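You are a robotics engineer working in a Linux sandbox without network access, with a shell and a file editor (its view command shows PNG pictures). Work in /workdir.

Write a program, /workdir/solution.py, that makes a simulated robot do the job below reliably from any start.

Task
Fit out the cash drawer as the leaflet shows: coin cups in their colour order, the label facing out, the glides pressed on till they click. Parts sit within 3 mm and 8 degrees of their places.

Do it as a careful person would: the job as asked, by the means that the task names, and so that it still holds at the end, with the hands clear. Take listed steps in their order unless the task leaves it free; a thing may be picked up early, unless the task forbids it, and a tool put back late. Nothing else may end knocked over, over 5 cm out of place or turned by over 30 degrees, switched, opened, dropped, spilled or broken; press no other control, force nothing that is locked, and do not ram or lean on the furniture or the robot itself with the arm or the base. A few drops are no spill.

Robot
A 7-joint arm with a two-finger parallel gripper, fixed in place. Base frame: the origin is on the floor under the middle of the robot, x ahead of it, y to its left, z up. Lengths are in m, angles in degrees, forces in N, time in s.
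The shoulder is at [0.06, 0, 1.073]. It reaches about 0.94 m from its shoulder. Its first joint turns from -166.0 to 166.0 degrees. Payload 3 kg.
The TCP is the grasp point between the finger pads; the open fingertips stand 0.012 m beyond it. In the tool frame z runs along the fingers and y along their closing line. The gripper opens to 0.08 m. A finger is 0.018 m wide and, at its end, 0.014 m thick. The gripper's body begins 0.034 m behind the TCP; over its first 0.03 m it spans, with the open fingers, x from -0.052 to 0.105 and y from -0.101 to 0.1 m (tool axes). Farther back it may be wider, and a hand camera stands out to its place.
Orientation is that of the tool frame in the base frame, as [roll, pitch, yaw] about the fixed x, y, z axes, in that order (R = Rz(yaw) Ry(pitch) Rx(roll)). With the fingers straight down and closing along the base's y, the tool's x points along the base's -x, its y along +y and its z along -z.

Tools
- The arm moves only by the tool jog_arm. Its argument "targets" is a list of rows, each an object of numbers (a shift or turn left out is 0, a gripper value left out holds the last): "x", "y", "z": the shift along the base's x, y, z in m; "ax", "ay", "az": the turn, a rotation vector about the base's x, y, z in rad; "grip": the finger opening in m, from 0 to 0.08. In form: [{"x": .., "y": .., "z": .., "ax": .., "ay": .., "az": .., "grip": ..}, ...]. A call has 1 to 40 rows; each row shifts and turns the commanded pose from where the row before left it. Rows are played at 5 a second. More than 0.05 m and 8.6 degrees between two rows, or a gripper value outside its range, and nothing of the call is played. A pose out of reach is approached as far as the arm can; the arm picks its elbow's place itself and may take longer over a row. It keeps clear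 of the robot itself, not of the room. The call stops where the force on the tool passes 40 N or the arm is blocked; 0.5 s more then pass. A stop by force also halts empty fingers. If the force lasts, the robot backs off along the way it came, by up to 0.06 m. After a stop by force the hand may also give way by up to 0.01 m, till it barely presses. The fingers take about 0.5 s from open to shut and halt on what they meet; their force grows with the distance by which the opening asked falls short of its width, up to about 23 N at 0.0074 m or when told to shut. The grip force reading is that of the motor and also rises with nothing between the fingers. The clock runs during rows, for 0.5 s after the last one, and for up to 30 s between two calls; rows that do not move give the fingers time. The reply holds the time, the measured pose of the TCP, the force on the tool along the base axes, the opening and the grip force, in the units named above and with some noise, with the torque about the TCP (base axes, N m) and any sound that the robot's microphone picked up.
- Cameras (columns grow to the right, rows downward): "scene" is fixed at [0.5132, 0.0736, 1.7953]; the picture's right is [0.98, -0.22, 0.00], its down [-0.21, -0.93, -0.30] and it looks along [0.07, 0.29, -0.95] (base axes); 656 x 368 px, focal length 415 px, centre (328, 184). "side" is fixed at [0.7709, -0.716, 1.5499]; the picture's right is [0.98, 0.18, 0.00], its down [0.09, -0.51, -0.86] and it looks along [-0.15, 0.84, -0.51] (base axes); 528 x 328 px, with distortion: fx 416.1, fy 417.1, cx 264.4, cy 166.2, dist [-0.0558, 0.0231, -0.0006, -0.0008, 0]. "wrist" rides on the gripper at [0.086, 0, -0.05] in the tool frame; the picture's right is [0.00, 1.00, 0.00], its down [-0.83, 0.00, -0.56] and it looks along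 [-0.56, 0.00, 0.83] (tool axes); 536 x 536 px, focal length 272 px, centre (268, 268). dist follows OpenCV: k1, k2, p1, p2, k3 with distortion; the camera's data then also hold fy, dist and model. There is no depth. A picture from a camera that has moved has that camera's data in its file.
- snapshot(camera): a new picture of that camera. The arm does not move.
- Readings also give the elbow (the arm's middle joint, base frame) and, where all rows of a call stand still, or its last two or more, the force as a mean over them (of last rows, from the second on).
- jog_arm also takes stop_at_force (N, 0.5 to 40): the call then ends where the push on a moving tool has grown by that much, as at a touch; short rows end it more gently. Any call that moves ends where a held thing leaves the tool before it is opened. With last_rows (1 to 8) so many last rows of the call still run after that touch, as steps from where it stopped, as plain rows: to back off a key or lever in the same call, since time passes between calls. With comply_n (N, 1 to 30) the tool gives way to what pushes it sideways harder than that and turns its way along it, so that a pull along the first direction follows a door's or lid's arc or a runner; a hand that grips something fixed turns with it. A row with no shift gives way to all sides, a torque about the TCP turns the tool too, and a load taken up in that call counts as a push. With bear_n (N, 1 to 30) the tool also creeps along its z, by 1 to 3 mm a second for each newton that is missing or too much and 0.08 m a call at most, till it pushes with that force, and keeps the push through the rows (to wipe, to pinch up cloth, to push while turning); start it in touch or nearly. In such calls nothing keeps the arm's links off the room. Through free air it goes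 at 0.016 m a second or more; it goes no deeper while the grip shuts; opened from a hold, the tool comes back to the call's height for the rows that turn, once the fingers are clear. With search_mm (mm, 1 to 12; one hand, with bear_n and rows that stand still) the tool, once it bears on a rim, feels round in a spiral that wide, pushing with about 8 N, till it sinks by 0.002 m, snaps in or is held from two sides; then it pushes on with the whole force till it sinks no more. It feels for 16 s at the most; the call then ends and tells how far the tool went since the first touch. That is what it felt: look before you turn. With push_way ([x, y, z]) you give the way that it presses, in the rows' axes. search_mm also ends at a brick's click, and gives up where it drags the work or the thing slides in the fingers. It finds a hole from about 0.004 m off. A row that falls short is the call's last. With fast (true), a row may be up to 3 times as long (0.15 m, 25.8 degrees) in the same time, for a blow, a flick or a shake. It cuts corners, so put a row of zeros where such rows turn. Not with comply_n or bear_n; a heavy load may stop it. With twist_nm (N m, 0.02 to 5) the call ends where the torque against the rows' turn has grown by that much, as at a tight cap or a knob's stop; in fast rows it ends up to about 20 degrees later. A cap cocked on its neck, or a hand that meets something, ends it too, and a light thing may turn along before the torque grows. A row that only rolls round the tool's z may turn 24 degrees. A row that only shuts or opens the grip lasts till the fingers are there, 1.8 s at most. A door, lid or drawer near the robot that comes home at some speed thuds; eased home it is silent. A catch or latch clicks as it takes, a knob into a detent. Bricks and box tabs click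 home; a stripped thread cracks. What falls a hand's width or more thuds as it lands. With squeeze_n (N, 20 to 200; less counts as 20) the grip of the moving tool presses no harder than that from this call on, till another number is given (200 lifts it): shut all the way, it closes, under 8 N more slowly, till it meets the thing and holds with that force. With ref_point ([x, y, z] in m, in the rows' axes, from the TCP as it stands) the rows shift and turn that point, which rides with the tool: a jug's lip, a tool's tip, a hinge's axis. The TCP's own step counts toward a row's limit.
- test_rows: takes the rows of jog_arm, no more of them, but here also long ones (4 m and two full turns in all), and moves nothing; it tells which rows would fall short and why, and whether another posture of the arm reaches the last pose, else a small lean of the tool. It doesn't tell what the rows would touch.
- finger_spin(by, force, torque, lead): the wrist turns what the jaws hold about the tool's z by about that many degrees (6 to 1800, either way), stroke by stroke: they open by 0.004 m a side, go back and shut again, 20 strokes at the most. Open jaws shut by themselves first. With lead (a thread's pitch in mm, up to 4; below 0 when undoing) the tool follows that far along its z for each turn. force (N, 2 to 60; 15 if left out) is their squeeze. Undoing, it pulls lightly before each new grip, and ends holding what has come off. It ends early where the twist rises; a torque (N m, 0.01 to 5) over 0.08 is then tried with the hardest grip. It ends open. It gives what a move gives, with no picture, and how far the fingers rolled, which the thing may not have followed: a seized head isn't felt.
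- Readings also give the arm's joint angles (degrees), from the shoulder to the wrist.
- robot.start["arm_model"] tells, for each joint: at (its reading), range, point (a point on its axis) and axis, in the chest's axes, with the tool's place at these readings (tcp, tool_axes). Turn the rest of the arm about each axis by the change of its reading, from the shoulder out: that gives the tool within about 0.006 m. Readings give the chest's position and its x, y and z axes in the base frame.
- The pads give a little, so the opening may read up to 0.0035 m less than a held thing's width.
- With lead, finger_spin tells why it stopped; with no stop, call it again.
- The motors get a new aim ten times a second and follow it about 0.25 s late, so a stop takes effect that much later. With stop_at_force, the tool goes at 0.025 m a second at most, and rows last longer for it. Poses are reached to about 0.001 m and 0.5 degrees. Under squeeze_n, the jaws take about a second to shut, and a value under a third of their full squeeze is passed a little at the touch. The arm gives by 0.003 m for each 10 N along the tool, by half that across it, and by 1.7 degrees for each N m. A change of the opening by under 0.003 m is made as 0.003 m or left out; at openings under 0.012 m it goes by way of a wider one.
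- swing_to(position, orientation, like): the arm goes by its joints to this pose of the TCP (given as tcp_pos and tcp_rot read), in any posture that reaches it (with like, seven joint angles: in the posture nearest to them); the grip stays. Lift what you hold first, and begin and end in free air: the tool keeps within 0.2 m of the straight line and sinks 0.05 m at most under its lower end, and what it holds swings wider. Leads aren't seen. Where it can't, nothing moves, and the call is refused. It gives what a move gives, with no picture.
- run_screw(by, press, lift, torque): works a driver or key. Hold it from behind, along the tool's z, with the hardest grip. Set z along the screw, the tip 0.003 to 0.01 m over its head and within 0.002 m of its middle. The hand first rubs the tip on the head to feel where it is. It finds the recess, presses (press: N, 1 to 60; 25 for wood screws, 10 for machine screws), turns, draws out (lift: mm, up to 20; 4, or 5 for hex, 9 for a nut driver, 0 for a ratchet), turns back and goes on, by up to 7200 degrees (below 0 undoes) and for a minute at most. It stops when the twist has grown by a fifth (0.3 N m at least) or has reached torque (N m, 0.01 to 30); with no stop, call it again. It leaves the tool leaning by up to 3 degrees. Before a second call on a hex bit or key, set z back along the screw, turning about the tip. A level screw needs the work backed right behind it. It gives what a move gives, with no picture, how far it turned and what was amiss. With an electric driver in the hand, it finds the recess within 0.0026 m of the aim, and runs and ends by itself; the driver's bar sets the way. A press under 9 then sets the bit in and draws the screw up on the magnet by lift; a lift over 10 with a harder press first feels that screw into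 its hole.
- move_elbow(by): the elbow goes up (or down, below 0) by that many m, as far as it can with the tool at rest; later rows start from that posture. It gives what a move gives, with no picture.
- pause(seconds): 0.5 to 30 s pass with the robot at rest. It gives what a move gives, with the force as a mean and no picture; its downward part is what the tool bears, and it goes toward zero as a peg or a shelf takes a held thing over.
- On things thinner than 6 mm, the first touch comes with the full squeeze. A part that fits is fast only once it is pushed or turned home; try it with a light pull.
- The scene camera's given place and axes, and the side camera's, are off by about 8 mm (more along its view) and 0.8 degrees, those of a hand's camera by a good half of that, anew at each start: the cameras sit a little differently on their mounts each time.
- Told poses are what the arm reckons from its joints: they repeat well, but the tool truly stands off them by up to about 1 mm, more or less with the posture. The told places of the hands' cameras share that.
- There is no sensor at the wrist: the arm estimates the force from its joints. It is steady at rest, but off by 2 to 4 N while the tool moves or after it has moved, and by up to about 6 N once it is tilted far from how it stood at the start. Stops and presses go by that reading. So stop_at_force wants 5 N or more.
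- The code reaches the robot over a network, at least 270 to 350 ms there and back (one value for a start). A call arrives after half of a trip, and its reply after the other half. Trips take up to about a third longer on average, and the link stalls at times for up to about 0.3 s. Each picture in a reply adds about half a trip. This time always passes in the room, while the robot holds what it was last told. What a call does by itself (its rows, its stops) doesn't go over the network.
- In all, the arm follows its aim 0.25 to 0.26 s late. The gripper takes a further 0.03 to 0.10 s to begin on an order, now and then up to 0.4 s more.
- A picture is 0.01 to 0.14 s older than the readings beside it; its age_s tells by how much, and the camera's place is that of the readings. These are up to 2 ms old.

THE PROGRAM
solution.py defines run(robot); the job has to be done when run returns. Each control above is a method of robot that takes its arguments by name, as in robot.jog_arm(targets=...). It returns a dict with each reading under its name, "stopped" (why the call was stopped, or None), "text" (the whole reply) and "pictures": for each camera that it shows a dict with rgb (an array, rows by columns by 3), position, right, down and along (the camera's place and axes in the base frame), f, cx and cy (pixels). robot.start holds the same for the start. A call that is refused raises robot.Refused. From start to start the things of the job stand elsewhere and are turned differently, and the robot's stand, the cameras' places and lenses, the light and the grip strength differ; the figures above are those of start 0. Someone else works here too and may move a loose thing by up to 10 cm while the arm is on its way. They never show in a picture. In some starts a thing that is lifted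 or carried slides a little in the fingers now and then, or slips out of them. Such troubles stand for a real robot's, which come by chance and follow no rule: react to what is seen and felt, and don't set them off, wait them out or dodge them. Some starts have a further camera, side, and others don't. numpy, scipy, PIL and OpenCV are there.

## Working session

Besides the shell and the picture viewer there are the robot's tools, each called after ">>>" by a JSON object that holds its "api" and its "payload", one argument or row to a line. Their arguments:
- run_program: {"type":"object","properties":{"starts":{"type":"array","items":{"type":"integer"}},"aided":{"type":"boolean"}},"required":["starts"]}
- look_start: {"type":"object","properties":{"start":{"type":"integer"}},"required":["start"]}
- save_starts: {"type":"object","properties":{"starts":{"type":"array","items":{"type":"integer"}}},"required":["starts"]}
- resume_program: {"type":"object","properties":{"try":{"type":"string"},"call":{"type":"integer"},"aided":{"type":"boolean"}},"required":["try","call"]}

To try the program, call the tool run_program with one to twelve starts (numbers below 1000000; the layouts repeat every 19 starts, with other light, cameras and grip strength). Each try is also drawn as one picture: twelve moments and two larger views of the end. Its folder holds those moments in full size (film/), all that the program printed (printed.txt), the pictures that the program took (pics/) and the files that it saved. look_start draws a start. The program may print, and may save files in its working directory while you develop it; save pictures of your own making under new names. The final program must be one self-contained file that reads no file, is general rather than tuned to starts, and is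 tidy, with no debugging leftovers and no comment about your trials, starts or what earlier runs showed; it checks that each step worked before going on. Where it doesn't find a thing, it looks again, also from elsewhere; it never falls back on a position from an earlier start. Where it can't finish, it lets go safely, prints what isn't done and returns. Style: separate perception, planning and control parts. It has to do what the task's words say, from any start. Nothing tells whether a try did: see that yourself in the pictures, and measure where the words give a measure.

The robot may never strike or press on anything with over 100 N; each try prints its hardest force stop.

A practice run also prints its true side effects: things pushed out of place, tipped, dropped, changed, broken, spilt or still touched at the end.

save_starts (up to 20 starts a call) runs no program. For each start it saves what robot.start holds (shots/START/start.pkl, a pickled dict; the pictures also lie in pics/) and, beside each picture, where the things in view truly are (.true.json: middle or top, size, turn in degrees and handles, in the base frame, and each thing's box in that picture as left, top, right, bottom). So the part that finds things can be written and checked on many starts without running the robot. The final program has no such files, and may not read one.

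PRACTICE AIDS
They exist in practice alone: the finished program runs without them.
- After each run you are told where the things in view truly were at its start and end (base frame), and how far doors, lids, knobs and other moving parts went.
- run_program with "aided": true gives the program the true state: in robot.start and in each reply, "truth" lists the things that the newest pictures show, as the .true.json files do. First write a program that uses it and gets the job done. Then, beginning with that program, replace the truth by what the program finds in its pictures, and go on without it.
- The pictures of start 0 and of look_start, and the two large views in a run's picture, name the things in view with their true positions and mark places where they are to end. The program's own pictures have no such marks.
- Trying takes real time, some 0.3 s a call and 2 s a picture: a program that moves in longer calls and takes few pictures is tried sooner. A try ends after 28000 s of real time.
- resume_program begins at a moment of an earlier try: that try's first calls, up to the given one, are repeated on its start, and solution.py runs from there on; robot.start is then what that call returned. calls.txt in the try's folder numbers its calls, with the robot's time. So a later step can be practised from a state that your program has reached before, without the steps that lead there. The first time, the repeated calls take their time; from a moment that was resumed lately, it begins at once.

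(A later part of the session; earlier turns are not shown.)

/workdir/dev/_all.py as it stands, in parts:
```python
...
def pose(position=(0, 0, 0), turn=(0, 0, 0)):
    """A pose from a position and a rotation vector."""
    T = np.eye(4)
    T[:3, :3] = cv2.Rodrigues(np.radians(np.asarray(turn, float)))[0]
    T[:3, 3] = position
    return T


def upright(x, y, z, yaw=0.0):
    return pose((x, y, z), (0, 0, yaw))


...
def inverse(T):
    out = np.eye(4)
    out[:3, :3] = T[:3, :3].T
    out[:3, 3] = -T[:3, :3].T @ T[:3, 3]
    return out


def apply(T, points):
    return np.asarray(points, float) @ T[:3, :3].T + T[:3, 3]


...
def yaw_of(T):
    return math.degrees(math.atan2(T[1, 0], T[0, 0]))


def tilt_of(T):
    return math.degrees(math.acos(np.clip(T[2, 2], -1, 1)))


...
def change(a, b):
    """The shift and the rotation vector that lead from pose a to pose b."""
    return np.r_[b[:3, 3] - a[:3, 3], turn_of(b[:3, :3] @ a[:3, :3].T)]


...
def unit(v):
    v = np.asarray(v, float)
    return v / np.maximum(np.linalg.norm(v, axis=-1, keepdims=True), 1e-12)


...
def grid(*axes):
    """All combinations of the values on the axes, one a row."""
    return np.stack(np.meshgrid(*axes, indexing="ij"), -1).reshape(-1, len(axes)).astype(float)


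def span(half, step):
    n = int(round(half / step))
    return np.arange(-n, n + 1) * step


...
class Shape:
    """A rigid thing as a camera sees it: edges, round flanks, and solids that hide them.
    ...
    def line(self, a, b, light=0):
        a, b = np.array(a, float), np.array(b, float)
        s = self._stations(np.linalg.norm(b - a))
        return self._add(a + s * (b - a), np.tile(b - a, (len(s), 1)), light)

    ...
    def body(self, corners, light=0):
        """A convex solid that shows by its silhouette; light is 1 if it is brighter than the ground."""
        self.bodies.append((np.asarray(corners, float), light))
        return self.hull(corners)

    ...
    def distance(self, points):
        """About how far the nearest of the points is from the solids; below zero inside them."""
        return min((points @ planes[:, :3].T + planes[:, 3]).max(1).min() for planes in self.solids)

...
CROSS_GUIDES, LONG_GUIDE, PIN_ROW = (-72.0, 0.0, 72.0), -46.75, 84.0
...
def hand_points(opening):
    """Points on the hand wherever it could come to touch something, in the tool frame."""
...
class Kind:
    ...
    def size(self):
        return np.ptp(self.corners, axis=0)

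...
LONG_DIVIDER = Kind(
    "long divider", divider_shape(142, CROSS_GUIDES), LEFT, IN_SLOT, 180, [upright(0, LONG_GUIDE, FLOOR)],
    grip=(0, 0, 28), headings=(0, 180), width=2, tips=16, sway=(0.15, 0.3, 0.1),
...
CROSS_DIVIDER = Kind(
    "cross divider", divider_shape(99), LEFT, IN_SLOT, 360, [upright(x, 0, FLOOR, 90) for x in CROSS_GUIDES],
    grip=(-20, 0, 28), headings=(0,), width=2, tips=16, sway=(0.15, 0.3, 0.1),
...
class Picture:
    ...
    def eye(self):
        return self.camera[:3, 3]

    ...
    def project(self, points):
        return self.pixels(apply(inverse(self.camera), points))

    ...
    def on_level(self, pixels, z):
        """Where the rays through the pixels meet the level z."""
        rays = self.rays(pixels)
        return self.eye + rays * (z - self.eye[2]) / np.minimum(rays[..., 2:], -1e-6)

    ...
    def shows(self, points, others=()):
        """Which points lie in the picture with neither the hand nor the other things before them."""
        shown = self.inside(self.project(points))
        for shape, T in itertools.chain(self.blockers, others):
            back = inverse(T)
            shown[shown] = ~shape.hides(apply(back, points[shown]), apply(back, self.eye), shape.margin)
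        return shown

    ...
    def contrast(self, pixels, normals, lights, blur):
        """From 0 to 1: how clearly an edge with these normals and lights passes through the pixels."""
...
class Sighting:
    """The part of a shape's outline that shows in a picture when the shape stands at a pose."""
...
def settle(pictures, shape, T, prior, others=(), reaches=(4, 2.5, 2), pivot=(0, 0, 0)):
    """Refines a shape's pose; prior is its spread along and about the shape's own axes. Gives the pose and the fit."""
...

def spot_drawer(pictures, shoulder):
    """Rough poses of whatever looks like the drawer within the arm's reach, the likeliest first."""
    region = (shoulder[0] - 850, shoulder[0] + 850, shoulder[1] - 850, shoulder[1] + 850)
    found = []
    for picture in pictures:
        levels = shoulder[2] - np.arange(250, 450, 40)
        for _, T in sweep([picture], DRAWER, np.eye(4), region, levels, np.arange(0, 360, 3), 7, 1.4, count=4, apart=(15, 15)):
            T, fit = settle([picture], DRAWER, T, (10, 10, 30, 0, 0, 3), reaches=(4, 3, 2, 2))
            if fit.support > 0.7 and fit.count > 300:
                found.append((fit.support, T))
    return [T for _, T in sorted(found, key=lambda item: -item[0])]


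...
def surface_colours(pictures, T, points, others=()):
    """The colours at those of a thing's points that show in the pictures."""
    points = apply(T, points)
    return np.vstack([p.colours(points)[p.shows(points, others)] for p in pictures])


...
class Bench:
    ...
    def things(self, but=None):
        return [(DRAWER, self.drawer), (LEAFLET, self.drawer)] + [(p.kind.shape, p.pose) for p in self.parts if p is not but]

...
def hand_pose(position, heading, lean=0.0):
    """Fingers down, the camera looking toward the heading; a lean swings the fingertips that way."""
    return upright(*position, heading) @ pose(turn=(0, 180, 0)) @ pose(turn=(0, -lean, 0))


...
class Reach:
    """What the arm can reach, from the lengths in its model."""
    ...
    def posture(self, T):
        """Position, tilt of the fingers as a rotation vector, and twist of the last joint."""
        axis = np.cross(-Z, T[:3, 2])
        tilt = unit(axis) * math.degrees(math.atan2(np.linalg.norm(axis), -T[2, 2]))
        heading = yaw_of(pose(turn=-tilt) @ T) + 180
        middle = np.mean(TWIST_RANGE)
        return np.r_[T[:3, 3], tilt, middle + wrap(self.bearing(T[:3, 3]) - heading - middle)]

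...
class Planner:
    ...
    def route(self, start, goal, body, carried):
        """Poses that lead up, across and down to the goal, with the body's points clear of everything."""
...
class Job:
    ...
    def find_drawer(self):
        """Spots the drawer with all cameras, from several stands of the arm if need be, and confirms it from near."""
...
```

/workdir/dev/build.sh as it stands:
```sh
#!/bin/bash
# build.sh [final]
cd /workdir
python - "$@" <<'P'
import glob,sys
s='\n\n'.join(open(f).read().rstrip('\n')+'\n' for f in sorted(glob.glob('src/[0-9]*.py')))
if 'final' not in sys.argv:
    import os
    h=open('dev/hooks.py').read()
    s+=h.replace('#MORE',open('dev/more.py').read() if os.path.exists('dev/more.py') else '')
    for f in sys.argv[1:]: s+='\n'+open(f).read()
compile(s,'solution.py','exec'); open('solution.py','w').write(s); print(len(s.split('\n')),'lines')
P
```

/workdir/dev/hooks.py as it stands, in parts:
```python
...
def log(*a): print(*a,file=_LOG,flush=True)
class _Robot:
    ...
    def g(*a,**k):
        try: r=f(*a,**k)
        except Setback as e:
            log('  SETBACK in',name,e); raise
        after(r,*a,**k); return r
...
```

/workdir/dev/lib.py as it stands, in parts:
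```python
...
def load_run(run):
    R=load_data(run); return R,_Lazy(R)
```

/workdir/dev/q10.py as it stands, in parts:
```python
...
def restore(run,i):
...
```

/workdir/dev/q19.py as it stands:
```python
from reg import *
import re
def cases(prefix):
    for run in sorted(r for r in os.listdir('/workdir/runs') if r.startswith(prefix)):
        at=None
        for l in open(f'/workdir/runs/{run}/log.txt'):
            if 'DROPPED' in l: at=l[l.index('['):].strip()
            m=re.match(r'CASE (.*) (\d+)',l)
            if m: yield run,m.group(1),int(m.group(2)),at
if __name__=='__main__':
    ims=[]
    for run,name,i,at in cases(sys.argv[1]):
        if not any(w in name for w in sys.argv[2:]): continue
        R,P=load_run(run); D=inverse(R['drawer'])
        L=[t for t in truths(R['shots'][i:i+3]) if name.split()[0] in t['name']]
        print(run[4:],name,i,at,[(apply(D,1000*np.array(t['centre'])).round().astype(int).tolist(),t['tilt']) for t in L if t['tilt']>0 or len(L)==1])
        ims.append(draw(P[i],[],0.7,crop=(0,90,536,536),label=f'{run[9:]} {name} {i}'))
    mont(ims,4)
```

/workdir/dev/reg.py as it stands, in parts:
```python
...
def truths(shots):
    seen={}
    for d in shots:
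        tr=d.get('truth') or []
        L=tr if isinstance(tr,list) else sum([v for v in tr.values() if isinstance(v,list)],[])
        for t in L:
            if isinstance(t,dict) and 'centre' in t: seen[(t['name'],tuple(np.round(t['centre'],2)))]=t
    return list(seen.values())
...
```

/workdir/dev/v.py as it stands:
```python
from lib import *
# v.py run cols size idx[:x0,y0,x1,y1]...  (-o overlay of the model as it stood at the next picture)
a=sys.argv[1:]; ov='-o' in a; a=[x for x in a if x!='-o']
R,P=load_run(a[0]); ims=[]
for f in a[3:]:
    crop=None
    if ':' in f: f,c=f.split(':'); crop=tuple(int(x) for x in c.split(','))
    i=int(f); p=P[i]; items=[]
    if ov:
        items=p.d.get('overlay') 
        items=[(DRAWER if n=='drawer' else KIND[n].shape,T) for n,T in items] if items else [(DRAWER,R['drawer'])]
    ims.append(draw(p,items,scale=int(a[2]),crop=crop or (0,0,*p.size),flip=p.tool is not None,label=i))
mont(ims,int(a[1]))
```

View /workdir/view/a.png

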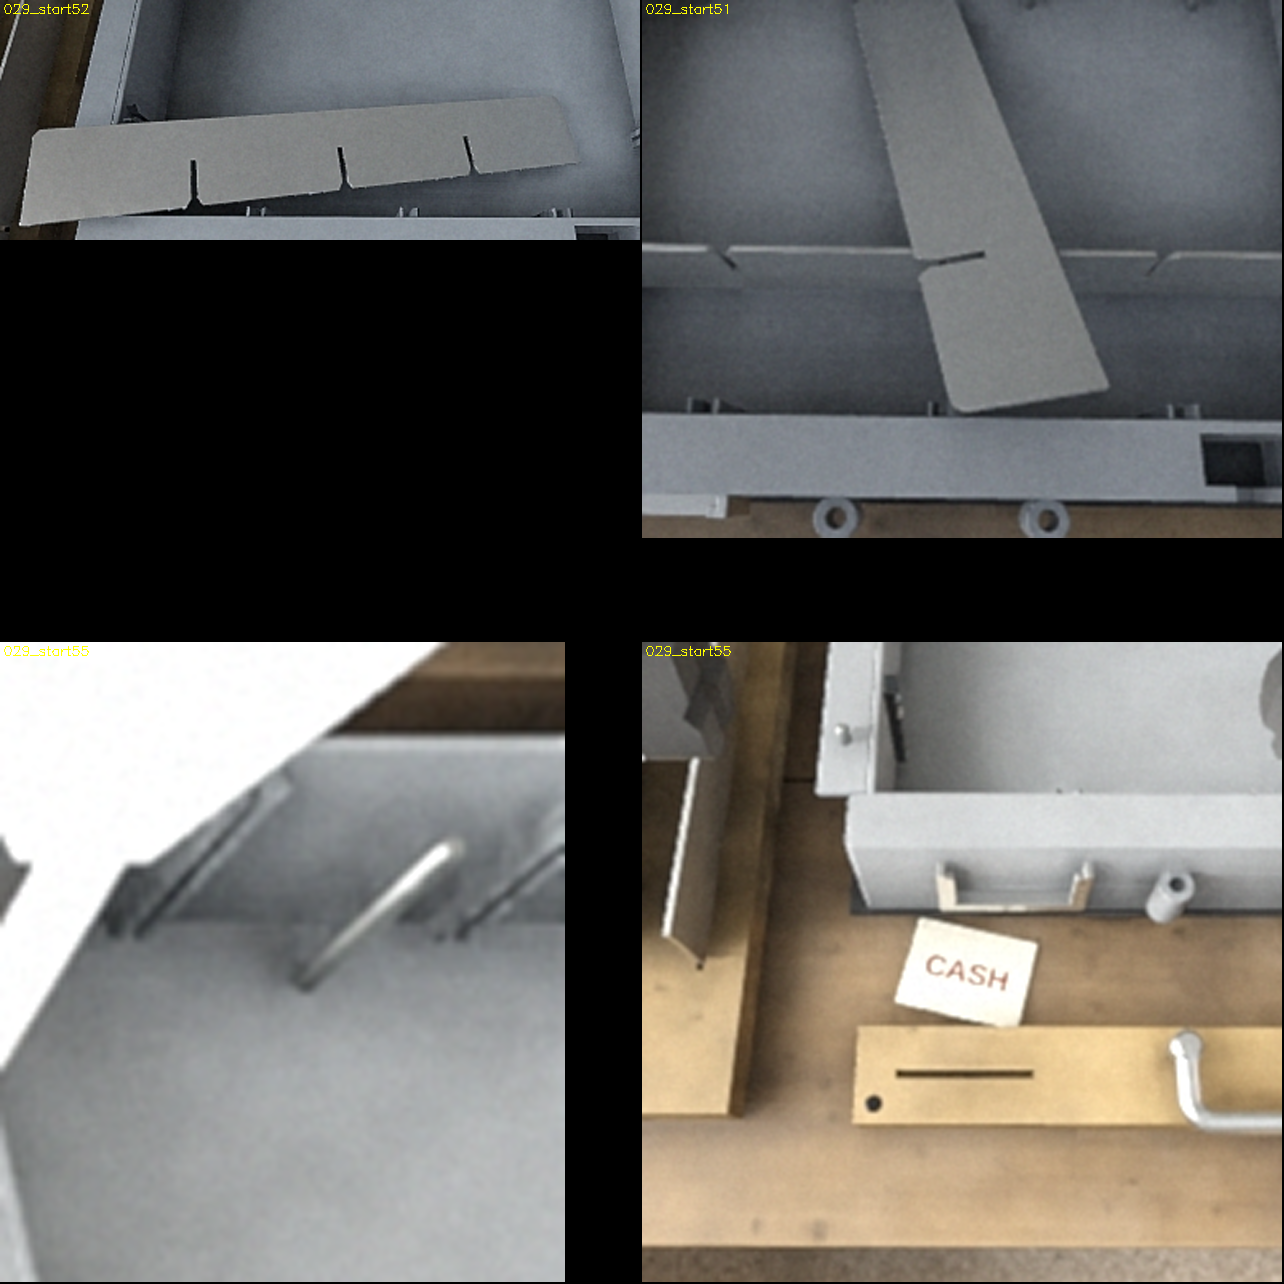

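```bash
cd /workdir; cat > src/48_plates.py <<'P'
# ----------------------------------------------------------------------------
# Perception: plates that have fallen, by their straight edges
# ----------------------------------------------------------------------------

def contrast_along(pictures, points, runs, blur):
    """How clearly the pictures, on average, show edges that pass through points in these directions."""
    total = 0.0
    for picture in pictures:
        pixels = picture.project(points)
        total = total + picture.contrast(pixels, unit((picture.project(points + 0.1 * runs) - pixels)[..., ::-1] * (1, -1)), 0, blur)
    return total / len(pictures)


def straight_edges(pictures, table, least):
    """The ends of the straight, about level edges over the table on which the pictures agree."""
    heights, edges = table + grid(*[np.arange(0, 100, 2)] * 2)[..., None], []
    for picture in pictures:
        for segment in cv2.createLineSegmentDetector().detect(picture.rgb[..., 0].copy())[0].reshape(-1, 2, 2):
            ends = picture.on_level(segment, heights)
            runs = ends[:, 1] - ends[:, 0]
            keep = (np.linalg.norm(runs, axis=1) > least) & (abs(unit(runs)[:, 2]) < 0.5)
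            if keep.any() and np.linalg.norm(segment[1] - segment[0]) > 0.7 * least:
                points = np.linspace(ends[keep, 0], ends[keep, 1], 10, axis=1)
                scores = contrast_along([p for p in pictures if p is not picture], points, unit(runs[keep, None]), 1.2).mean(1)
                if scores.max() > 0.3:
                    edges.append(ends[keep][scores.argmax()])
    return edges


def plates_on(pictures, kind, a, b):
    """The likeliest pose of a plate that has the edge from a to b in one of its long sides, and how well it shows."""
    length, _, height = kind.size
    along, leeway = unit(b - a), max(0.0, (length - np.linalg.norm(b - a)) / 2) + 2
    frame = pose((a + b) / 2)
    frame[:3, :3] = np.c_[along, unit(np.cross(Z, along)), np.cross(along, unit(np.cross(Z, along)))]
    poses = np.array([frame @ pose(turn=(roll, 0, 0)) for roll in range(0, 360, 4)])[:, None].repeat(len(span(leeway, 2)), 1)
    poses[..., :3, 3] += span(leeway, 2)[:, None] * along
    turns, poses = np.swapaxes(poses[..., :3, :3], -1, -2).reshape(-1, 3, 3), poses.reshape(-1, 4, 4)
    points = np.vstack([grid(span(0.45, 0.1125) * length, [0], (0, height)), grid((-length / 2, length / 2), [0], np.linspace(6, height - 6, 5))])
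    runs = np.repeat([X, Z], (18, 10), 0)
    scores = contrast_along(pictures, points @ turns + poses[:, None, :3, 3], runs @ turns, 1.3).mean(1)
    return scores.max(), poses[scores.argmax()]
P
cat > dev/q31.py <<'P'
from q10 import *
from q19 import cases
def sheet(L,H,notches=(),z=(0,0)):
    s=Shape(2.5).body(grid((-L/2,L/2),(-1,1),(0,H)))
    for x,side,y in grid(notches,(-1,1),(-1,1)) if notches else (): s.line((x+1.3*side,y,z[0]),(x+1.3*side,y,z[1]))
    return s
SH={'long divider':sheet(284,44,CROSS_GUIDES,(23,40)),'cross divider':sheet(198,44,(LONG_GUIDE,),(4,21)),'label':sheet(50,38)}
ims=[]
for run,name,i,at in cases('029'):
    if not any(w in name for w in sys.argv[1:]): continue
    R,P,b,pl=restore(run,i); k=KIND[name]; pics=P[i:i+3]; t0=time.time(); D=inverse(b.drawer)
    E=straight_edges(pics,b.drawer[2,3],25); t1=time.time()
    G=sorted((plates_on(pics,k,*e) for e in E if np.linalg.norm(e[1]-e[0])<k.size[0]+8),key=lambda g:-g[0]); t2=time.time()
    L=[t for t in truths(R['shots'][i:i+3]) if name.split()[0] in t['name']]
    print(run,name,i,len(E),f'{t1-t0:.1f} {t2-t1:.1f}',[(apply(D,1000*np.array(t['centre'])).round().astype(int).tolist(),t['tilt']) for t in L if t['tilt']>0 or len(L)==1])
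    seen=[]; F=[]
    for sc,T in G:
        m=apply(T,k.middle)
        if any(np.linalg.norm(m-q)<4 for q in seen): continue
        seen.append(m)
        T,fit=settle(pics,SH[name],T,(3,3,3,5,2,2),b.things(),(6,4,2.5,2),k.middle)
        core=apply(T,grid(span(.4,.1)*k.size[0],[0],k.size[2]*np.array([.25,.5,.75])))
        near=np.mean([min(s.distance(apply(inverse(U),[c])) for s,U in b.things())<2.5 for c in core])
        col=np.median(surface_colours(pics,np.eye(4),core)/b.white,0)
        F.append((fit.support,T)); print(f'    {sc:.2f} sup {fit.support:.2f} {fit.count} near {near:.2f} col {(col/col.mean()).round(2)}',apply(D@T,k.middle).round(),round(tilt_of(T)))
        if len(seen)==5: break
P
python dev/q31.py div
```

```text
029_start50 long divider 23 359 2.1 40.8 [([2, -47, 59], 4)]
    0.66 sup 0.64 226 near 0.67 col [1.02 0.98 1.  ] [  1. -98.  28.] 171
    0.66 sup 0.81 714 near 0.00 col [1.43 1.   0.57] [  -7. -179.   -5.] 170
    0.60 sup 0.70 619 near 0.00 col [1.43 1.   0.57] [  -4. -182.   -4.] 162
    0.59 sup 0.00 0 near 1.00 col [1.26 0.96 0.78] [-13. 151.  32.] 144
    0.58 sup 0.70 600 near 0.00 col [1.45 0.96 0.59] [   7. -172.   20.] 161
029_start51 cross divider 25 278 1.8 18.2 []
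    0.64 sup 0.61 36 near 1.00 col [1.24 1.02 0.74] [-291.  -55.   25.] 180
    0.62 sup 0.75 472 near 0.00 col [1.29 1.03 0.68] [-203.  -53.   27.] 159
    0.62 sup 0.78 489 near 0.00 col [1.27 1.02 0.71] [-203.  -53.   33.] 161
    0.60 sup 0.63 192 near 1.00 col [1.25 1.03 0.72] [-291.  -52.   17.] 176
    0.59 sup 0.64 351 near 0.00 col [1.28 0.98 0.74] [-187.   10.   -6.] 159
029_start51 cross divider 29 373 2.2 22.0 [([2, -6, 38], 94)]
    0.66 sup 0.00 0 near 0.30 col [0.98 1.   1.02] [-15. 123.  22.] 148
    0.65 sup 0.53 207 near 0.22 col [1.04 1.01 0.95] [-32. 129.  60.] 140
    0.65 sup 0.71 294 near 0.00 col [1.05 1.   0.95] [-37. 127.  62.] 140
    0.65 sup 0.84 522 near 0.04 col [1.02 1.01 0.97] [ 2. -5. 38.] 85
    0.64 sup 0.00 0 near 1.00 col [1.25 0.99 0.76] [ -8. 149.  18.] 36
029_start52 long divider 23 404 2.2 44.3 [([-34, -61, 36], 89)]
    0.67 sup 0.00 0 near 0.00 col [1.19 1.   0.81] [-13. 182. -17.] 140
    0.67 sup 0.72 647 near 0.00 col [1.31 1.03 0.65] [  -8. -179.   -3.] 168
    0.66 sup 0.74 670 near 0.00 col [1.25 1.   0.75] [  12. -183.   -9.] 168
    0.65 sup 0.88 788 near 0.00 col [1.02 1.01 0.97] [-34. -62.  37.] 87
    0.65 sup 0.62 544 near 0.00 col [1.27 1.05 0.69] [  -2. -189.   -8.] 151
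029_start53 long divider 23 307 2.1 30.8 [([-180, -67, 52], 88)]
    0.67 sup 0.87 730 near 0.19 col [1.01 0.99 0.99] [-180.  -67.   54.] 89
    0.64 sup 0.52 336 near 0.26 col [1.04 1.   0.96] [-200.  -44.   33.] 161
    0.63 sup 0.52 336 near 0.26 col [1.03 0.99 0.97] [-200.  -44.   33.] 161
    0.60 sup 0.78 663 near 0.11 col [1.02 1.   0.98] [-181.  -68.   54.] 92
    0.55 sup 0.51 460 near 0.00 col [1.18 1.02 0.8 ] [-194. -271.  -24.] 143
029_start54 cross divider 25 297 1.6 14.7 [([-118, 0, 52], 47)]
    0.68 sup 0.84 461 near 0.00 col [1.01 1.   0.99] [-118.    0.   52.] 135
    0.66 sup 0.00 0 near 0.33 col [1.25 1.02 0.74] [-296.  -54.   26.] 168
    0.65 sup 0.61 173 near 0.00 col [1.27 1.03 0.7 ] [-273.  -66.   46.] 81
    0.65 sup 0.77 91 near 1.00 col [1.27 1.   0.73] [-252.  -55.   25.] 178
    0.63 sup 0.65 363 near 0.00 col [1.27 1.03 0.7 ] [-198.    5.  -12.] 169
029_start54 cross divider 29 406 2.0 23.3 [([-85, 2, 45], 51), ([30, 1, 36], 96)]
    0.77 sup 0.85 526 near 0.04 col [1.04 1.01 0.96] [30.  2. 36.] 84
    0.66 sup 0.55 342 near 0.00 col [1.39 1.01 0.59] [ -37. -180.    7.] 153
    0.65 sup 0.87 446 near 0.00 col [1.02 1.   0.98] [-86.   2.  45.] 49
    0.64 sup 0.43 137 near 1.00 col [1.01 1.   0.99] [ 27. -99.  31.] 175
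    0.63 sup 0.42 259 near 0.00 col [1.2  1.03 0.77] [ -42. -190.   -3.] 147
029_start55 long divider 23 299 1.6 27.0 [([-302, -52, 40], 4)]
    0.68 sup 0.78 636 near 0.19 col [1.08 1.02 0.9 ] [-302.  -52.   40.] 176
    0.63 sup 0.65 512 near 0.00 col [1.34 0.96 0.69] [-473.  -84.  -14.] 140
    0.60 sup 0.65 509 near 0.00 col [1.33 0.97 0.69] [-473.  -84.  -14.] 140
    0.60 sup 0.74 579 near 0.19 col [1.06 1.02 0.92] [-302.  -51.   38.] 175
    0.59 sup 0.74 584 near 0.00 col [1.22 1.01 0.77] [-328.  -54.   -2.] 169
```

```bash
cd /workdir; cat > dev/q32.py <<'P'
from lib import *
for run in sys.argv[1:]:
    R,P=load_run(run); pics=[p for p in P[:16] if p.tool is not None][2:12]; D=R['drawer']; out=[]
    for x0,x1 in ((-600,-500),(-460,-380),(-380,-220),(-200,0),(0,200),(200,400)):
        s=Shape(3).line((x0,-250,0),(x1,-250,0))
        sc=np.array([sum(Sighting(p,s,D).scores(np.array([D@pose(y*Y)]),.8)[0] for p in pics) for y in span(15,.25)])
        out.append(f'{-250+span(15,.25)[sc.argmax()]:.1f}({sc.max():.1f})')
    print(run,*out,'shoulder',apply(inverse(D),Reach(R['start']).shoulder).round())
    del R,P,pics
P
python dev/q32.py 031_start{66,67,68,69,70,71} 030_start6{0,1,2,3,4,5} 029_start5{0,1,2,3,4,5}; python dev/v.py 031_start66 2 640 10 11
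```

```text
031_start66 -255.8(0.3) -253.5(1.7) -253.5(3.5) -253.8(3.1) -253.5(3.0) -253.5(2.8) shoulder [ -68. -666.  333.]
031_start67 -253.2(0.2) -254.2(2.4) -254.5(3.4) -254.0(3.5) -254.2(3.6) -254.0(3.0) shoulder [ -17. -565.  333.]
031_start68 -260.0(0.3) -254.2(2.2) -254.5(3.3) -254.5(3.4) -254.8(3.7) -254.0(2.9) shoulder [ -18. -614.  333.]
031_start69 -251.5(0.2) -254.2(1.7) -254.2(3.5) -254.2(3.6) -253.8(3.5) -253.5(3.0) shoulder [ -18. -666.  334.]
031_start70 -248.0(0.3) -254.0(1.7) -254.2(3.5) -254.0(3.6) -254.0(3.8) -253.5(3.2) shoulder [  33. -615.  333.]
031_start71 -262.8(1.0) -254.0(1.6) -254.0(3.2) -254.0(3.3) -253.5(3.2) -253.5(2.9) shoulder [ -67. -565.  333.]
030_start60 -265.0(0.3) -254.0(2.4) -254.0(3.3) -254.0(3.3) -254.0(3.5) -253.5(3.1) shoulder [ -67. -615.  333.]
030_start61 -246.2(0.2) -254.0(1.4) -254.0(3.1) -254.2(3.2) -253.8(2.8) -253.5(2.5) shoulder [ -18. -565.  333.]
030_start62 -251.2(0.2) -254.2(2.6) -254.0(3.5) -254.0(3.7) -253.8(3.5) -253.8(3.0) shoulder [ -68. -515.  333.]
030_start63 -254.8(0.2) -254.2(1.7) -254.0(3.5) -254.0(3.4) -253.8(3.5) -253.5(3.1) shoulder [ -18. -715.  333.]
030_start64 -254.0(0.1) -254.0(1.7) -254.2(4.3) -254.2(4.1) -254.0(4.2) -254.0(4.1) shoulder [ -68. -565.  334.]
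030_start65 -254.8(0.2) -254.2(1.7) -254.5(3.5) -254.2(3.6) -254.0(3.8) -254.0(3.3) shoulder [ -18. -615.  333.]
029_start50 -253.0(0.5) -254.0(1.7) -253.8(3.5) -254.0(3.9) -253.8(3.5) -253.5(3.0) shoulder [ -18. -665.  333.]
029_start51 -252.2(0.3) -254.0(2.3) -254.0(3.4) -254.0(3.4) -253.8(3.6) -253.5(3.1) shoulder [  33. -615.  333.]
029_start52 -251.2(0.3) -254.2(2.4) -254.2(3.5) -254.0(3.5) -253.8(3.3) -253.2(2.9) shoulder [ -67. -565.  333.]
029_start53 -252.8(0.3) -254.0(2.5) -253.8(3.2) -254.0(3.2) -253.5(2.5) -253.2(2.7) shoulder [-117. -716.  332.]
029_start54 -261.8(0.4) -254.0(2.5) -254.0(3.2) -254.0(3.1) -253.8(3.1) -253.8(2.8) shoulder [ -67. -616.  333.]
029_start55 -243.2(0.2) -254.0(1.7) -254.2(3.5) -254.0(3.4) -253.8(3.5) -253.2(3.0) shoulder [ -67. -615.  333.]
```

View /workdir/view/a.png

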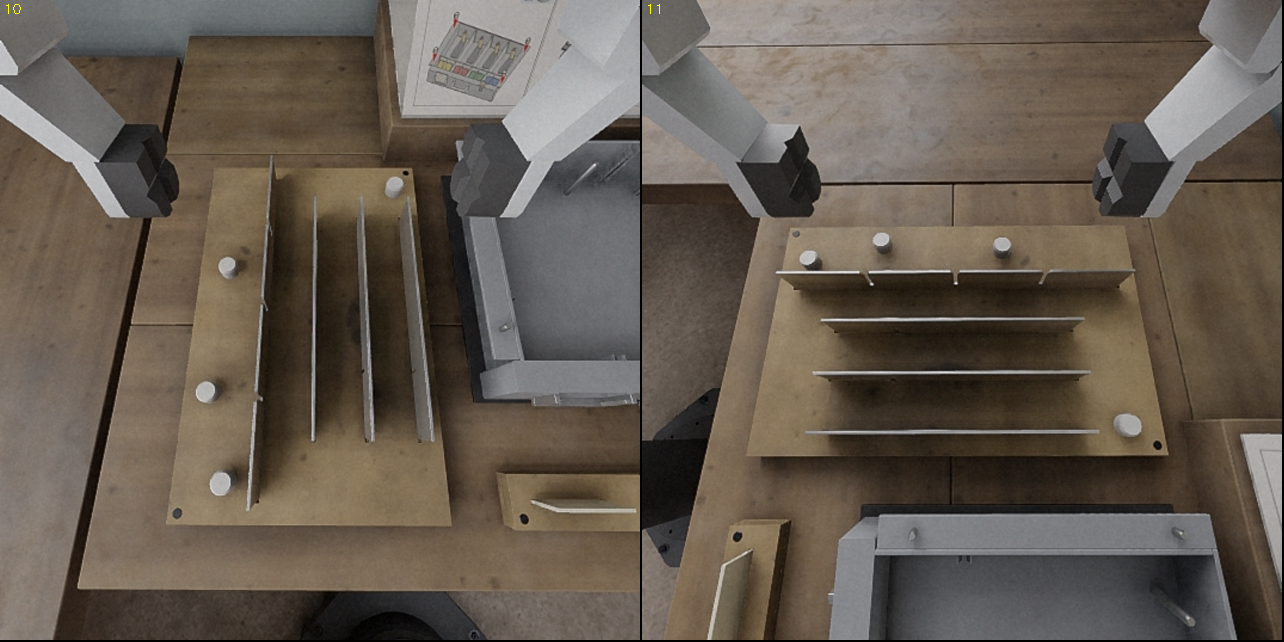

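```bash
cd /workdir; mv src/48_plates.py dev/48_plates.tmp; cat > dev/x_reach.py <<'P'
def _runr(s):
    pic,seen,_=s.find_drawer(); b=s.bench; b.drawer=upright(*seen[:3,3],yaw_of(seen)); arm=s.arm; first=True
    print('shoulder',apply(inverse(b.drawer),s.reach.shoulder).round())
    for roll in (90,70):
        line=[]
        for x in (-380,-300,-172,0,172,300,380):
            for heading in (0,180):
                T=b.drawer@pose((x,-266,1),(roll,0,0))@hand_pose((0,0,0),heading)
                Ps=s.planner.route(arm.tool,T@pose(-30*Z),hand_points(15),None)+[T]
                Ps=Ps[::-1][::1+len(Ps)//41][::-1]; at=arm.tool; rows=[]
                for U in Ps:
                    way,at=change(at,U),U; rows.append(dict(zip(("x","y","z","ax","ay","az"),map(float,np.r_[way[:3]/1000,np.radians(way[3:])]))))
                r=arm.robot.r.test_rows(targets=rows); t=r['text'] if isinstance(r,dict) else str(r)
                log(roll,x,heading,len(rows),'twist',round(s.reach.posture(T)[6]),t.replace('\n',' | ')[:400])
Job.run=_runr
P
dev/build.sh dev/x_reach.py
```

```text
2120 lines
```

>>> {"api": "run_program", "payload": {
  "starts": [62,66,53],
  "aided": true
}}

```text
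start 62: the program ran to its end; ended at 32 s after 39 calls; force stops 0; side effects: none; picture: runs/032_start62/film.png
truly, at the start (base frame, m): long divider middle [0.2, 0.514, 0.767], turned 45.0 degrees; cross divider middle [0.284, 0.428, 0.767], turned 45.0 degrees; cross divider middle [0.255, 0.456, 0.767], turned 45.0 degrees; cross divider middle [0.227, 0.484, 0.767], turned 45.0 degrees; yellow coin cup middle [0.625, 0.14, 0.775], turned -44.0 degrees; note weight middle [0.591, -0.06, 0.77], turned -30.0 degrees; red coin cup middle [0.532, 0.008, 0.775], turned 121.0 degrees; note weight middle [0.639, 0.011, 0.77], turned 35.0 degrees; green coin cup middle [0.677, 0.185, 0.775], turned -45.0 degrees; note weight middle [0.695, 0.063, 0.77], turned 52.0 degrees; blue coin cup middle [0.562, 0.075, 0.775], turned -49.0 degrees; note weight middle [0.743, 0.115, 0.77], turned 41.0 degrees; drawer lock middle [0.41, 0.099, 0.767], turned -45.0 degrees; drawer pull middle [0.331, 0.174, 0.759], turned -45.0 degrees; cash label middle [0.257, 0.257, 0.764], turned -45.0 degrees; drawer glide middle [0.139, 0.519, 0.764], turned -22.0 degrees
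truly, at the end (base frame, m): long divider middle [0.2, 0.514, 0.767], turned 45.0 degrees; cross divider middle [0.284, 0.428, 0.767], turned 45.0 degrees; cross divider middle [0.255, 0.456, 0.767], turned 45.0 degrees; cross divider middle [0.227, 0.484, 0.767], turned 45.0 degrees; yellow coin cup middle [0.625, 0.14, 0.775], turned -44.0 degrees; note weight middle [0.591, -0.06, 0.77], turned -30.0 degrees; red coin cup middle [0.532, 0.008, 0.775], turned 121.0 degrees; note weight middle [0.639, 0.011, 0.77], turned 35.0 degrees; green coin cup middle [0.677, 0.185, 0.775], turned -45.0 degrees; note weight middle [0.695, 0.063, 0.77], turned 52.0 degrees; blue coin cup middle [0.562, 0.075, 0.775], turned -49.0 degrees; note weight middle [0.743, 0.115, 0.77], turned 41.0 degrees; drawer lock middle [0.41, 0.099, 0.767], turned -45.0 degrees; drawer pull middle [0.331, 0.174, 0.759], turned -45.0 degrees; cash label middle [0.257, 0.257, 0.764], turned -45.0 degrees; drawer glide middle [0.139, 0.519, 0.764], turned -22.0 degrees
shoulder [ -66. -519.  334.]
Not fitted: 1 long divider, 3 cross dividers, 4 note weights, 4 coin cups, 1 lock, 1 label, 1 pull, 4 glides.

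start 66: the program ran to its end; ended at 30 s after 39 calls; force stops 0; side effects: none; picture: runs/032_start66/film.png
truly, at the start (base frame, m): long divider middle [0.306, 0.62, 0.767], turned 45.0 degrees; cross divider middle [0.39, 0.534, 0.767], turned 45.0 degrees; cross divider middle [0.361, 0.562, 0.767], turned 45.0 degrees; cross divider middle [0.333, 0.59, 0.767], turned 45.0 degrees; yellow coin cup middle [0.732, 0.24, 0.775], turned -45.0 degrees; note weight middle [0.663, 0.082, 0.77], turned -35.0 degrees; red coin cup middle [0.613, 0.144, 0.775], turned 38.0 degrees; note weight middle [0.754, 0.13, 0.77], turned 35.0 degrees; green coin cup middle [0.771, 0.292, 0.775], turned -42.0 degrees; note weight middle [0.804, 0.179, 0.77], turned 46.0 degrees; blue coin cup middle [0.68, 0.188, 0.775], turned -45.0 degrees; note weight middle [0.847, 0.227, 0.77], turned -105.0 degrees; drawer lock middle [0.516, 0.205, 0.767], turned -45.0 degrees; drawer pull middle [0.437, 0.28, 0.759], turned -45.0 degrees; cash label middle [0.363, 0.363, 0.764], turned -45.0 degrees; drawer glide middle [0.31, 0.675, 0.764], turned -82.0 degrees
truly, at the end (base frame, m): long divider middle [0.306, 0.62, 0.767], turned 45.0 degrees; cross divider middle [0.39, 0.534, 0.767], turned 45.0 degrees; cross divider middle [0.361, 0.562, 0.767], turned 45.0 degrees; cross divider middle [0.333, 0.59, 0.767], turned 45.0 degrees; yellow coin cup middle [0.732, 0.24, 0.775], turned -45.0 degrees; note weight middle [0.663, 0.082, 0.77], turned -35.0 degrees; red coin cup middle [0.613, 0.144, 0.775], turned 38.0 degrees; note weight middle [0.754, 0.13, 0.77], turned 35.0 degrees; green coin cup middle [0.771, 0.292, 0.775], turned -42.0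 degrees; note weight middle [0.804, 0.179, 0.77], turned 46.0 degrees; blue coin cup middle [0.68, 0.188, 0.775], turned -45.0 degrees; note weight middle [0.847, 0.227, 0.77], turned -105.0 degrees; drawer lock middle [0.516, 0.205, 0.767], turned -45.0 degrees; drawer pull middle [0.437, 0.28, 0.759], turned -45.0 degrees; cash label middle [0.363, 0.363, 0.764], turned -45.0 degrees; drawer glide middle [0.31, 0.675, 0.764], turned -82.0 degrees
shoulder [ -68. -661.  328.]
Not fitted: 1 long divider, 3 cross dividers, 4 note weights, 4 coin cups, 1 lock, 1 label, 1 pull, 4 glides.

start 53: the program ran to its end; ended at 34 s after 39 calls; force stops 0; side effects: none; picture: runs/032_start53/film.png
truly, at the start (base frame, m): long divider middle [0.377, 0.62, 0.767], turned 45.0 degrees; cross divider middle [0.46, 0.534, 0.767], turned 45.0 degrees; cross divider middle [0.432, 0.562, 0.767], turned 45.0 degrees; cross divider middle [0.404, 0.59, 0.767], turned 45.0 degrees; yellow coin cup middle [0.799, 0.244, 0.775], turned -49.0 degrees; note weight middle [0.769, 0.068, 0.77], turned 53.0 degrees; red coin cup middle [0.699, 0.136, 0.775], turned -45.0 degrees; note weight middle [0.821, 0.118, 0.77], turned 45.0 degrees; green coin cup middle [0.854, 0.291, 0.775], turned -45.0 degrees; note weight middle [0.888, 0.156, 0.77], turned 170.0 degrees; blue coin cup middle [0.747, 0.195, 0.775], turned -36.0 degrees; note weight middle [0.925, 0.221, 0.77], turned 45.0 degrees; drawer lock middle [0.587, 0.205, 0.767], turned -45.0 degrees; drawer pull middle [0.507, 0.28, 0.759], turned -45.0 degrees; cash label middle [0.433, 0.363, 0.764], turned -45.0 degrees; drawer glide middle [0.339, 0.481, 0.764], turned -140.0 degrees
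truly, at the end (base frame, m): long divider middle [0.377, 0.62, 0.767], turned 45.0 degrees; cross divider middle [0.46, 0.534, 0.767], turned 45.0 degrees; cross divider middle [0.432, 0.562, 0.767], turned 45.0 degrees; cross divider middle [0.404, 0.59, 0.767], turned 45.0 degrees; yellow coin cup middle [0.799, 0.244, 0.775], turned -49.0 degrees; note weight middle [0.769, 0.068, 0.77], turned 53.0 degrees; red coin cup middle [0.699, 0.136, 0.775], turned -45.0 degrees; note weight middle [0.821, 0.118, 0.77], turned 45.0 degrees; green coin cup middle [0.854, 0.291, 0.775], turned -45.0 degrees; note weight middle [0.888, 0.156, 0.77], turned 170.0 degrees; blue coin cup middle [0.747, 0.195, 0.775], turned -36.0 degrees; note weight middle [0.925, 0.221, 0.77], turned 45.0 degrees; drawer lock middle [0.587, 0.205, 0.767], turned -45.0 degrees; drawer pull middle [0.507, 0.28, 0.759], turned -45.0 degrees; cash label middle [0.433, 0.363, 0.764], turned -45.0 degrees; drawer glide middle [0.486, 0.691, 0.764], turned -120.0 degrees
shoulder [-118. -724.  332.]
Not fitted: 1 long divider, 3 cross dividers, 4 note weights, 4 coin cups, 1 lock, 1 label, 1 pull, 4 glides.
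```

```bash
cd /workdir; grep -E "^(90|70) " runs/032_start62/log.txt | cut -c1-330 | head -14; for s in 62 66 53; do grep -E "^(90|70) " runs/032_start$s/log.txt | awk '{printf "%s/%s/%s(%s):%s ", $1,$2,$3,$6, (/short|reach.*row/ && !/[Nn]o row|all rows/)?"X":"ok"}'; echo; done
```

```text
90 -380 0 24 twist -219 would fall short: row 16, 17, 18, 19, 20, 21, 22, 23, 24 (row 16: the arm would meet the robot's body; short by 0.02 m and 14.0 degrees; no clear posture reaches the last pose from here; it does with the tool turned by [-7.0, 8.0, -11.0] degrees about the base axes)
90 -380 180 25 twist -39 would fall short: row 14, 15, 16, 17, 18, 19, 24 (row 14: the arm would meet the robot's body; short by 0.011 m and 3.0 degrees; no clear posture reaches the last pose from here; it does with the tool turned by [-8.0, 7.0, -11.0] degrees about the base axes)
90 -300 0 24 twist 133 would fall short: row 13, 14, 15, 16, 17, 18, 19, 20, 21, 22, 23, 24 (row 13: the arm would meet the robot's body; short by 0.004 m and 3.0 degrees; no clear posture reaches the last pose from here; it does with the tool turned by [-15.0, 15.0, -21.0] degrees about the base axes)
90 -300 180 25 twist -47 would fall short: row 12, 13, 14, 15, 16, 17, 18, 19, 20, 21, 23, 24 (row 12: the arm would meet the robot's body; short by 0.012 m and 4.0 degrees; no clear posture reaches the last pose from here; it does with the tool turned by [-15.0, 15.0, -21.0] degrees about the base axes)
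90 -172 0 25 twist 113 would fall short: row 11, 12, 13, 14, 15, 16, 17, 18, 19, 20, 21, 22, 23, 24 (row 11: the arm would meet the robot's body; short by 0.011 m and 5.0 degrees; no clear posture reaches the last pose from here)
90 -172 180 25 twist -67 would fall short: row 11, 12, 13, 14, 15, 16, 17, 18, 19, 20, 21, 22, 23, 24 (row 11: the arm would meet the robot's body; short by 0.011 m and 5.0 degrees; no clear posture reaches the last pose from here)
90 0 0 25 twist 75 would fall short: row 12, 13, 14, 15, 16, 17, 18, 19, 20, 21, 22, 23, 24 (row 12: the arm would meet the robot's body; short by 0.011 m and 7.0 degrees; no clear posture reaches the last pose from here; it does with the tool turned by [-15.0, 15.0, 21.0] degrees about the base axes)
90 0 180 25 twist -105 would fall short: row 11, 12, 13, 14, 15, 16, 17, 18, 19, 20, 21, 22 (row 11: joint 4, 7 at its end (1 is at the shoulder); short by 0.004 m and 3.0 degrees; no clear posture reaches the last pose from here; it does with the tool turned by [-15.0, 15.0, 21.0] degrees about the base axes)
90 172 0 25 twist 47 would fall short: row 16, 20, 21, 22, 23, 24, 25 (row 16: joint 4 at its end (1 is at the shoulder); short by 0.004 m and 2.0 degrees; another posture of the arm reaches the last pose)
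90 172 180 25 twist -133 would fall short: row 13, 14, 15, 16, 17, 18, 19, 20 (row 13: joint 4, 7 at its end (1 is at the shoulder); short by 0.013 m and 6.0 degrees; another posture of the arm reaches the last pose)
90 300 0 25 twist 35 every row is in reach
90 300 180 25 twist -145 would fall short: row 23, 24, 25 (row 23: joint 2, 7 at its end (1 is at the shoulder); short by 0.024 m and 0.0 degrees; another posture of the arm reaches the last pose)
90 380 0 25 twist 30 every row is in reach
90 380 180 25 twist -150 would fall short: row 23, 24, 25 (row 23: joint 2, 7 at its end (1 is at the shoulder); short by 0.033 m and 0.0 degrees; another posture of the arm reaches the last pose)
90/-380/0(-219):X 90/-380/180(-39):X 90/-300/0(133):X 90/-300/180(-47):X 90/-172/0(113):X 90/-172/180(-67):X 90/0/0(75):X 90/0/180(-105):X 90/172/0(47):X 90/172/180(-133):X 90/300/0(35):ok 90/300/180(-145):X 90/380/0(30):ok 90/380/180(-150):X 70/-380/0(-219):X 70/-380/180(-39):X 70/-300/0(133):X 70/-300/180(-47):X 70/-172/0(113):X 70/-172/180(-67):X 70/0/0(75):X 70/0/180(-105):X 70/172/0(47):ok 70/172/180(-133):X 70/300/0(35):ok 70/300/180(-145):ok 70/380/0(30):ok 70/380/180(-150):ok 
90/-380/0(128):X 90/-380/180(-52):ok 90/-300/0(120):X 90/-300/180(-60):X 90/-172/0(105):X 90/-172/180(-75):X 90/0/0(80):X 90/0/180(-100):X 90/172/0(59):ok 90/172/180(-121):X 90/300/0(47):ok 90/300/180(-133):X 90/380/0(41):ok 90/380/180(-139):X 70/-380/0(128):X 70/-380/180(-52):ok 70/-300/0(120):X 70/-300/180(-60):ok 70/-172/0(105):X 70/-172/180(-75):X 70/0/0(80):ok 70/0/180(-100):X 70/172/0(59):ok 70/172/180(-121):X 70/300/0(47):ok 70/300/180(-133):ok 70/380/0(41):ok 70/380/180(-139):ok 
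90/-380/0(120):X 90/-380/180(-60):ok 90/-300/0(112):X 90/-300/180(-68):X 90/-172/0(97):X 90/-172/180(-83):X 90/0/0(76):ok 90/0/180(-104):X 90/172/0(58):ok 90/172/180(-122):X 90/300/0(48):ok 90/300/180(-132):X 90/380/0(43):ok 90/380/180(-137):X 70/-380/0(120):X 70/-380/180(-60):ok 70/-300/0(112):X 70/-300/180(-68):ok 70/-172/0(97):X 70/-172/180(-83):X 70/0/0(76):ok 70/0/180(-104):X 70/172/0(58):ok 70/172/180(-122):ok 70/300/0(48):ok 70/300/180(-132):ok 70/380/0(43):ok 70/380/180(-137):ok 
```

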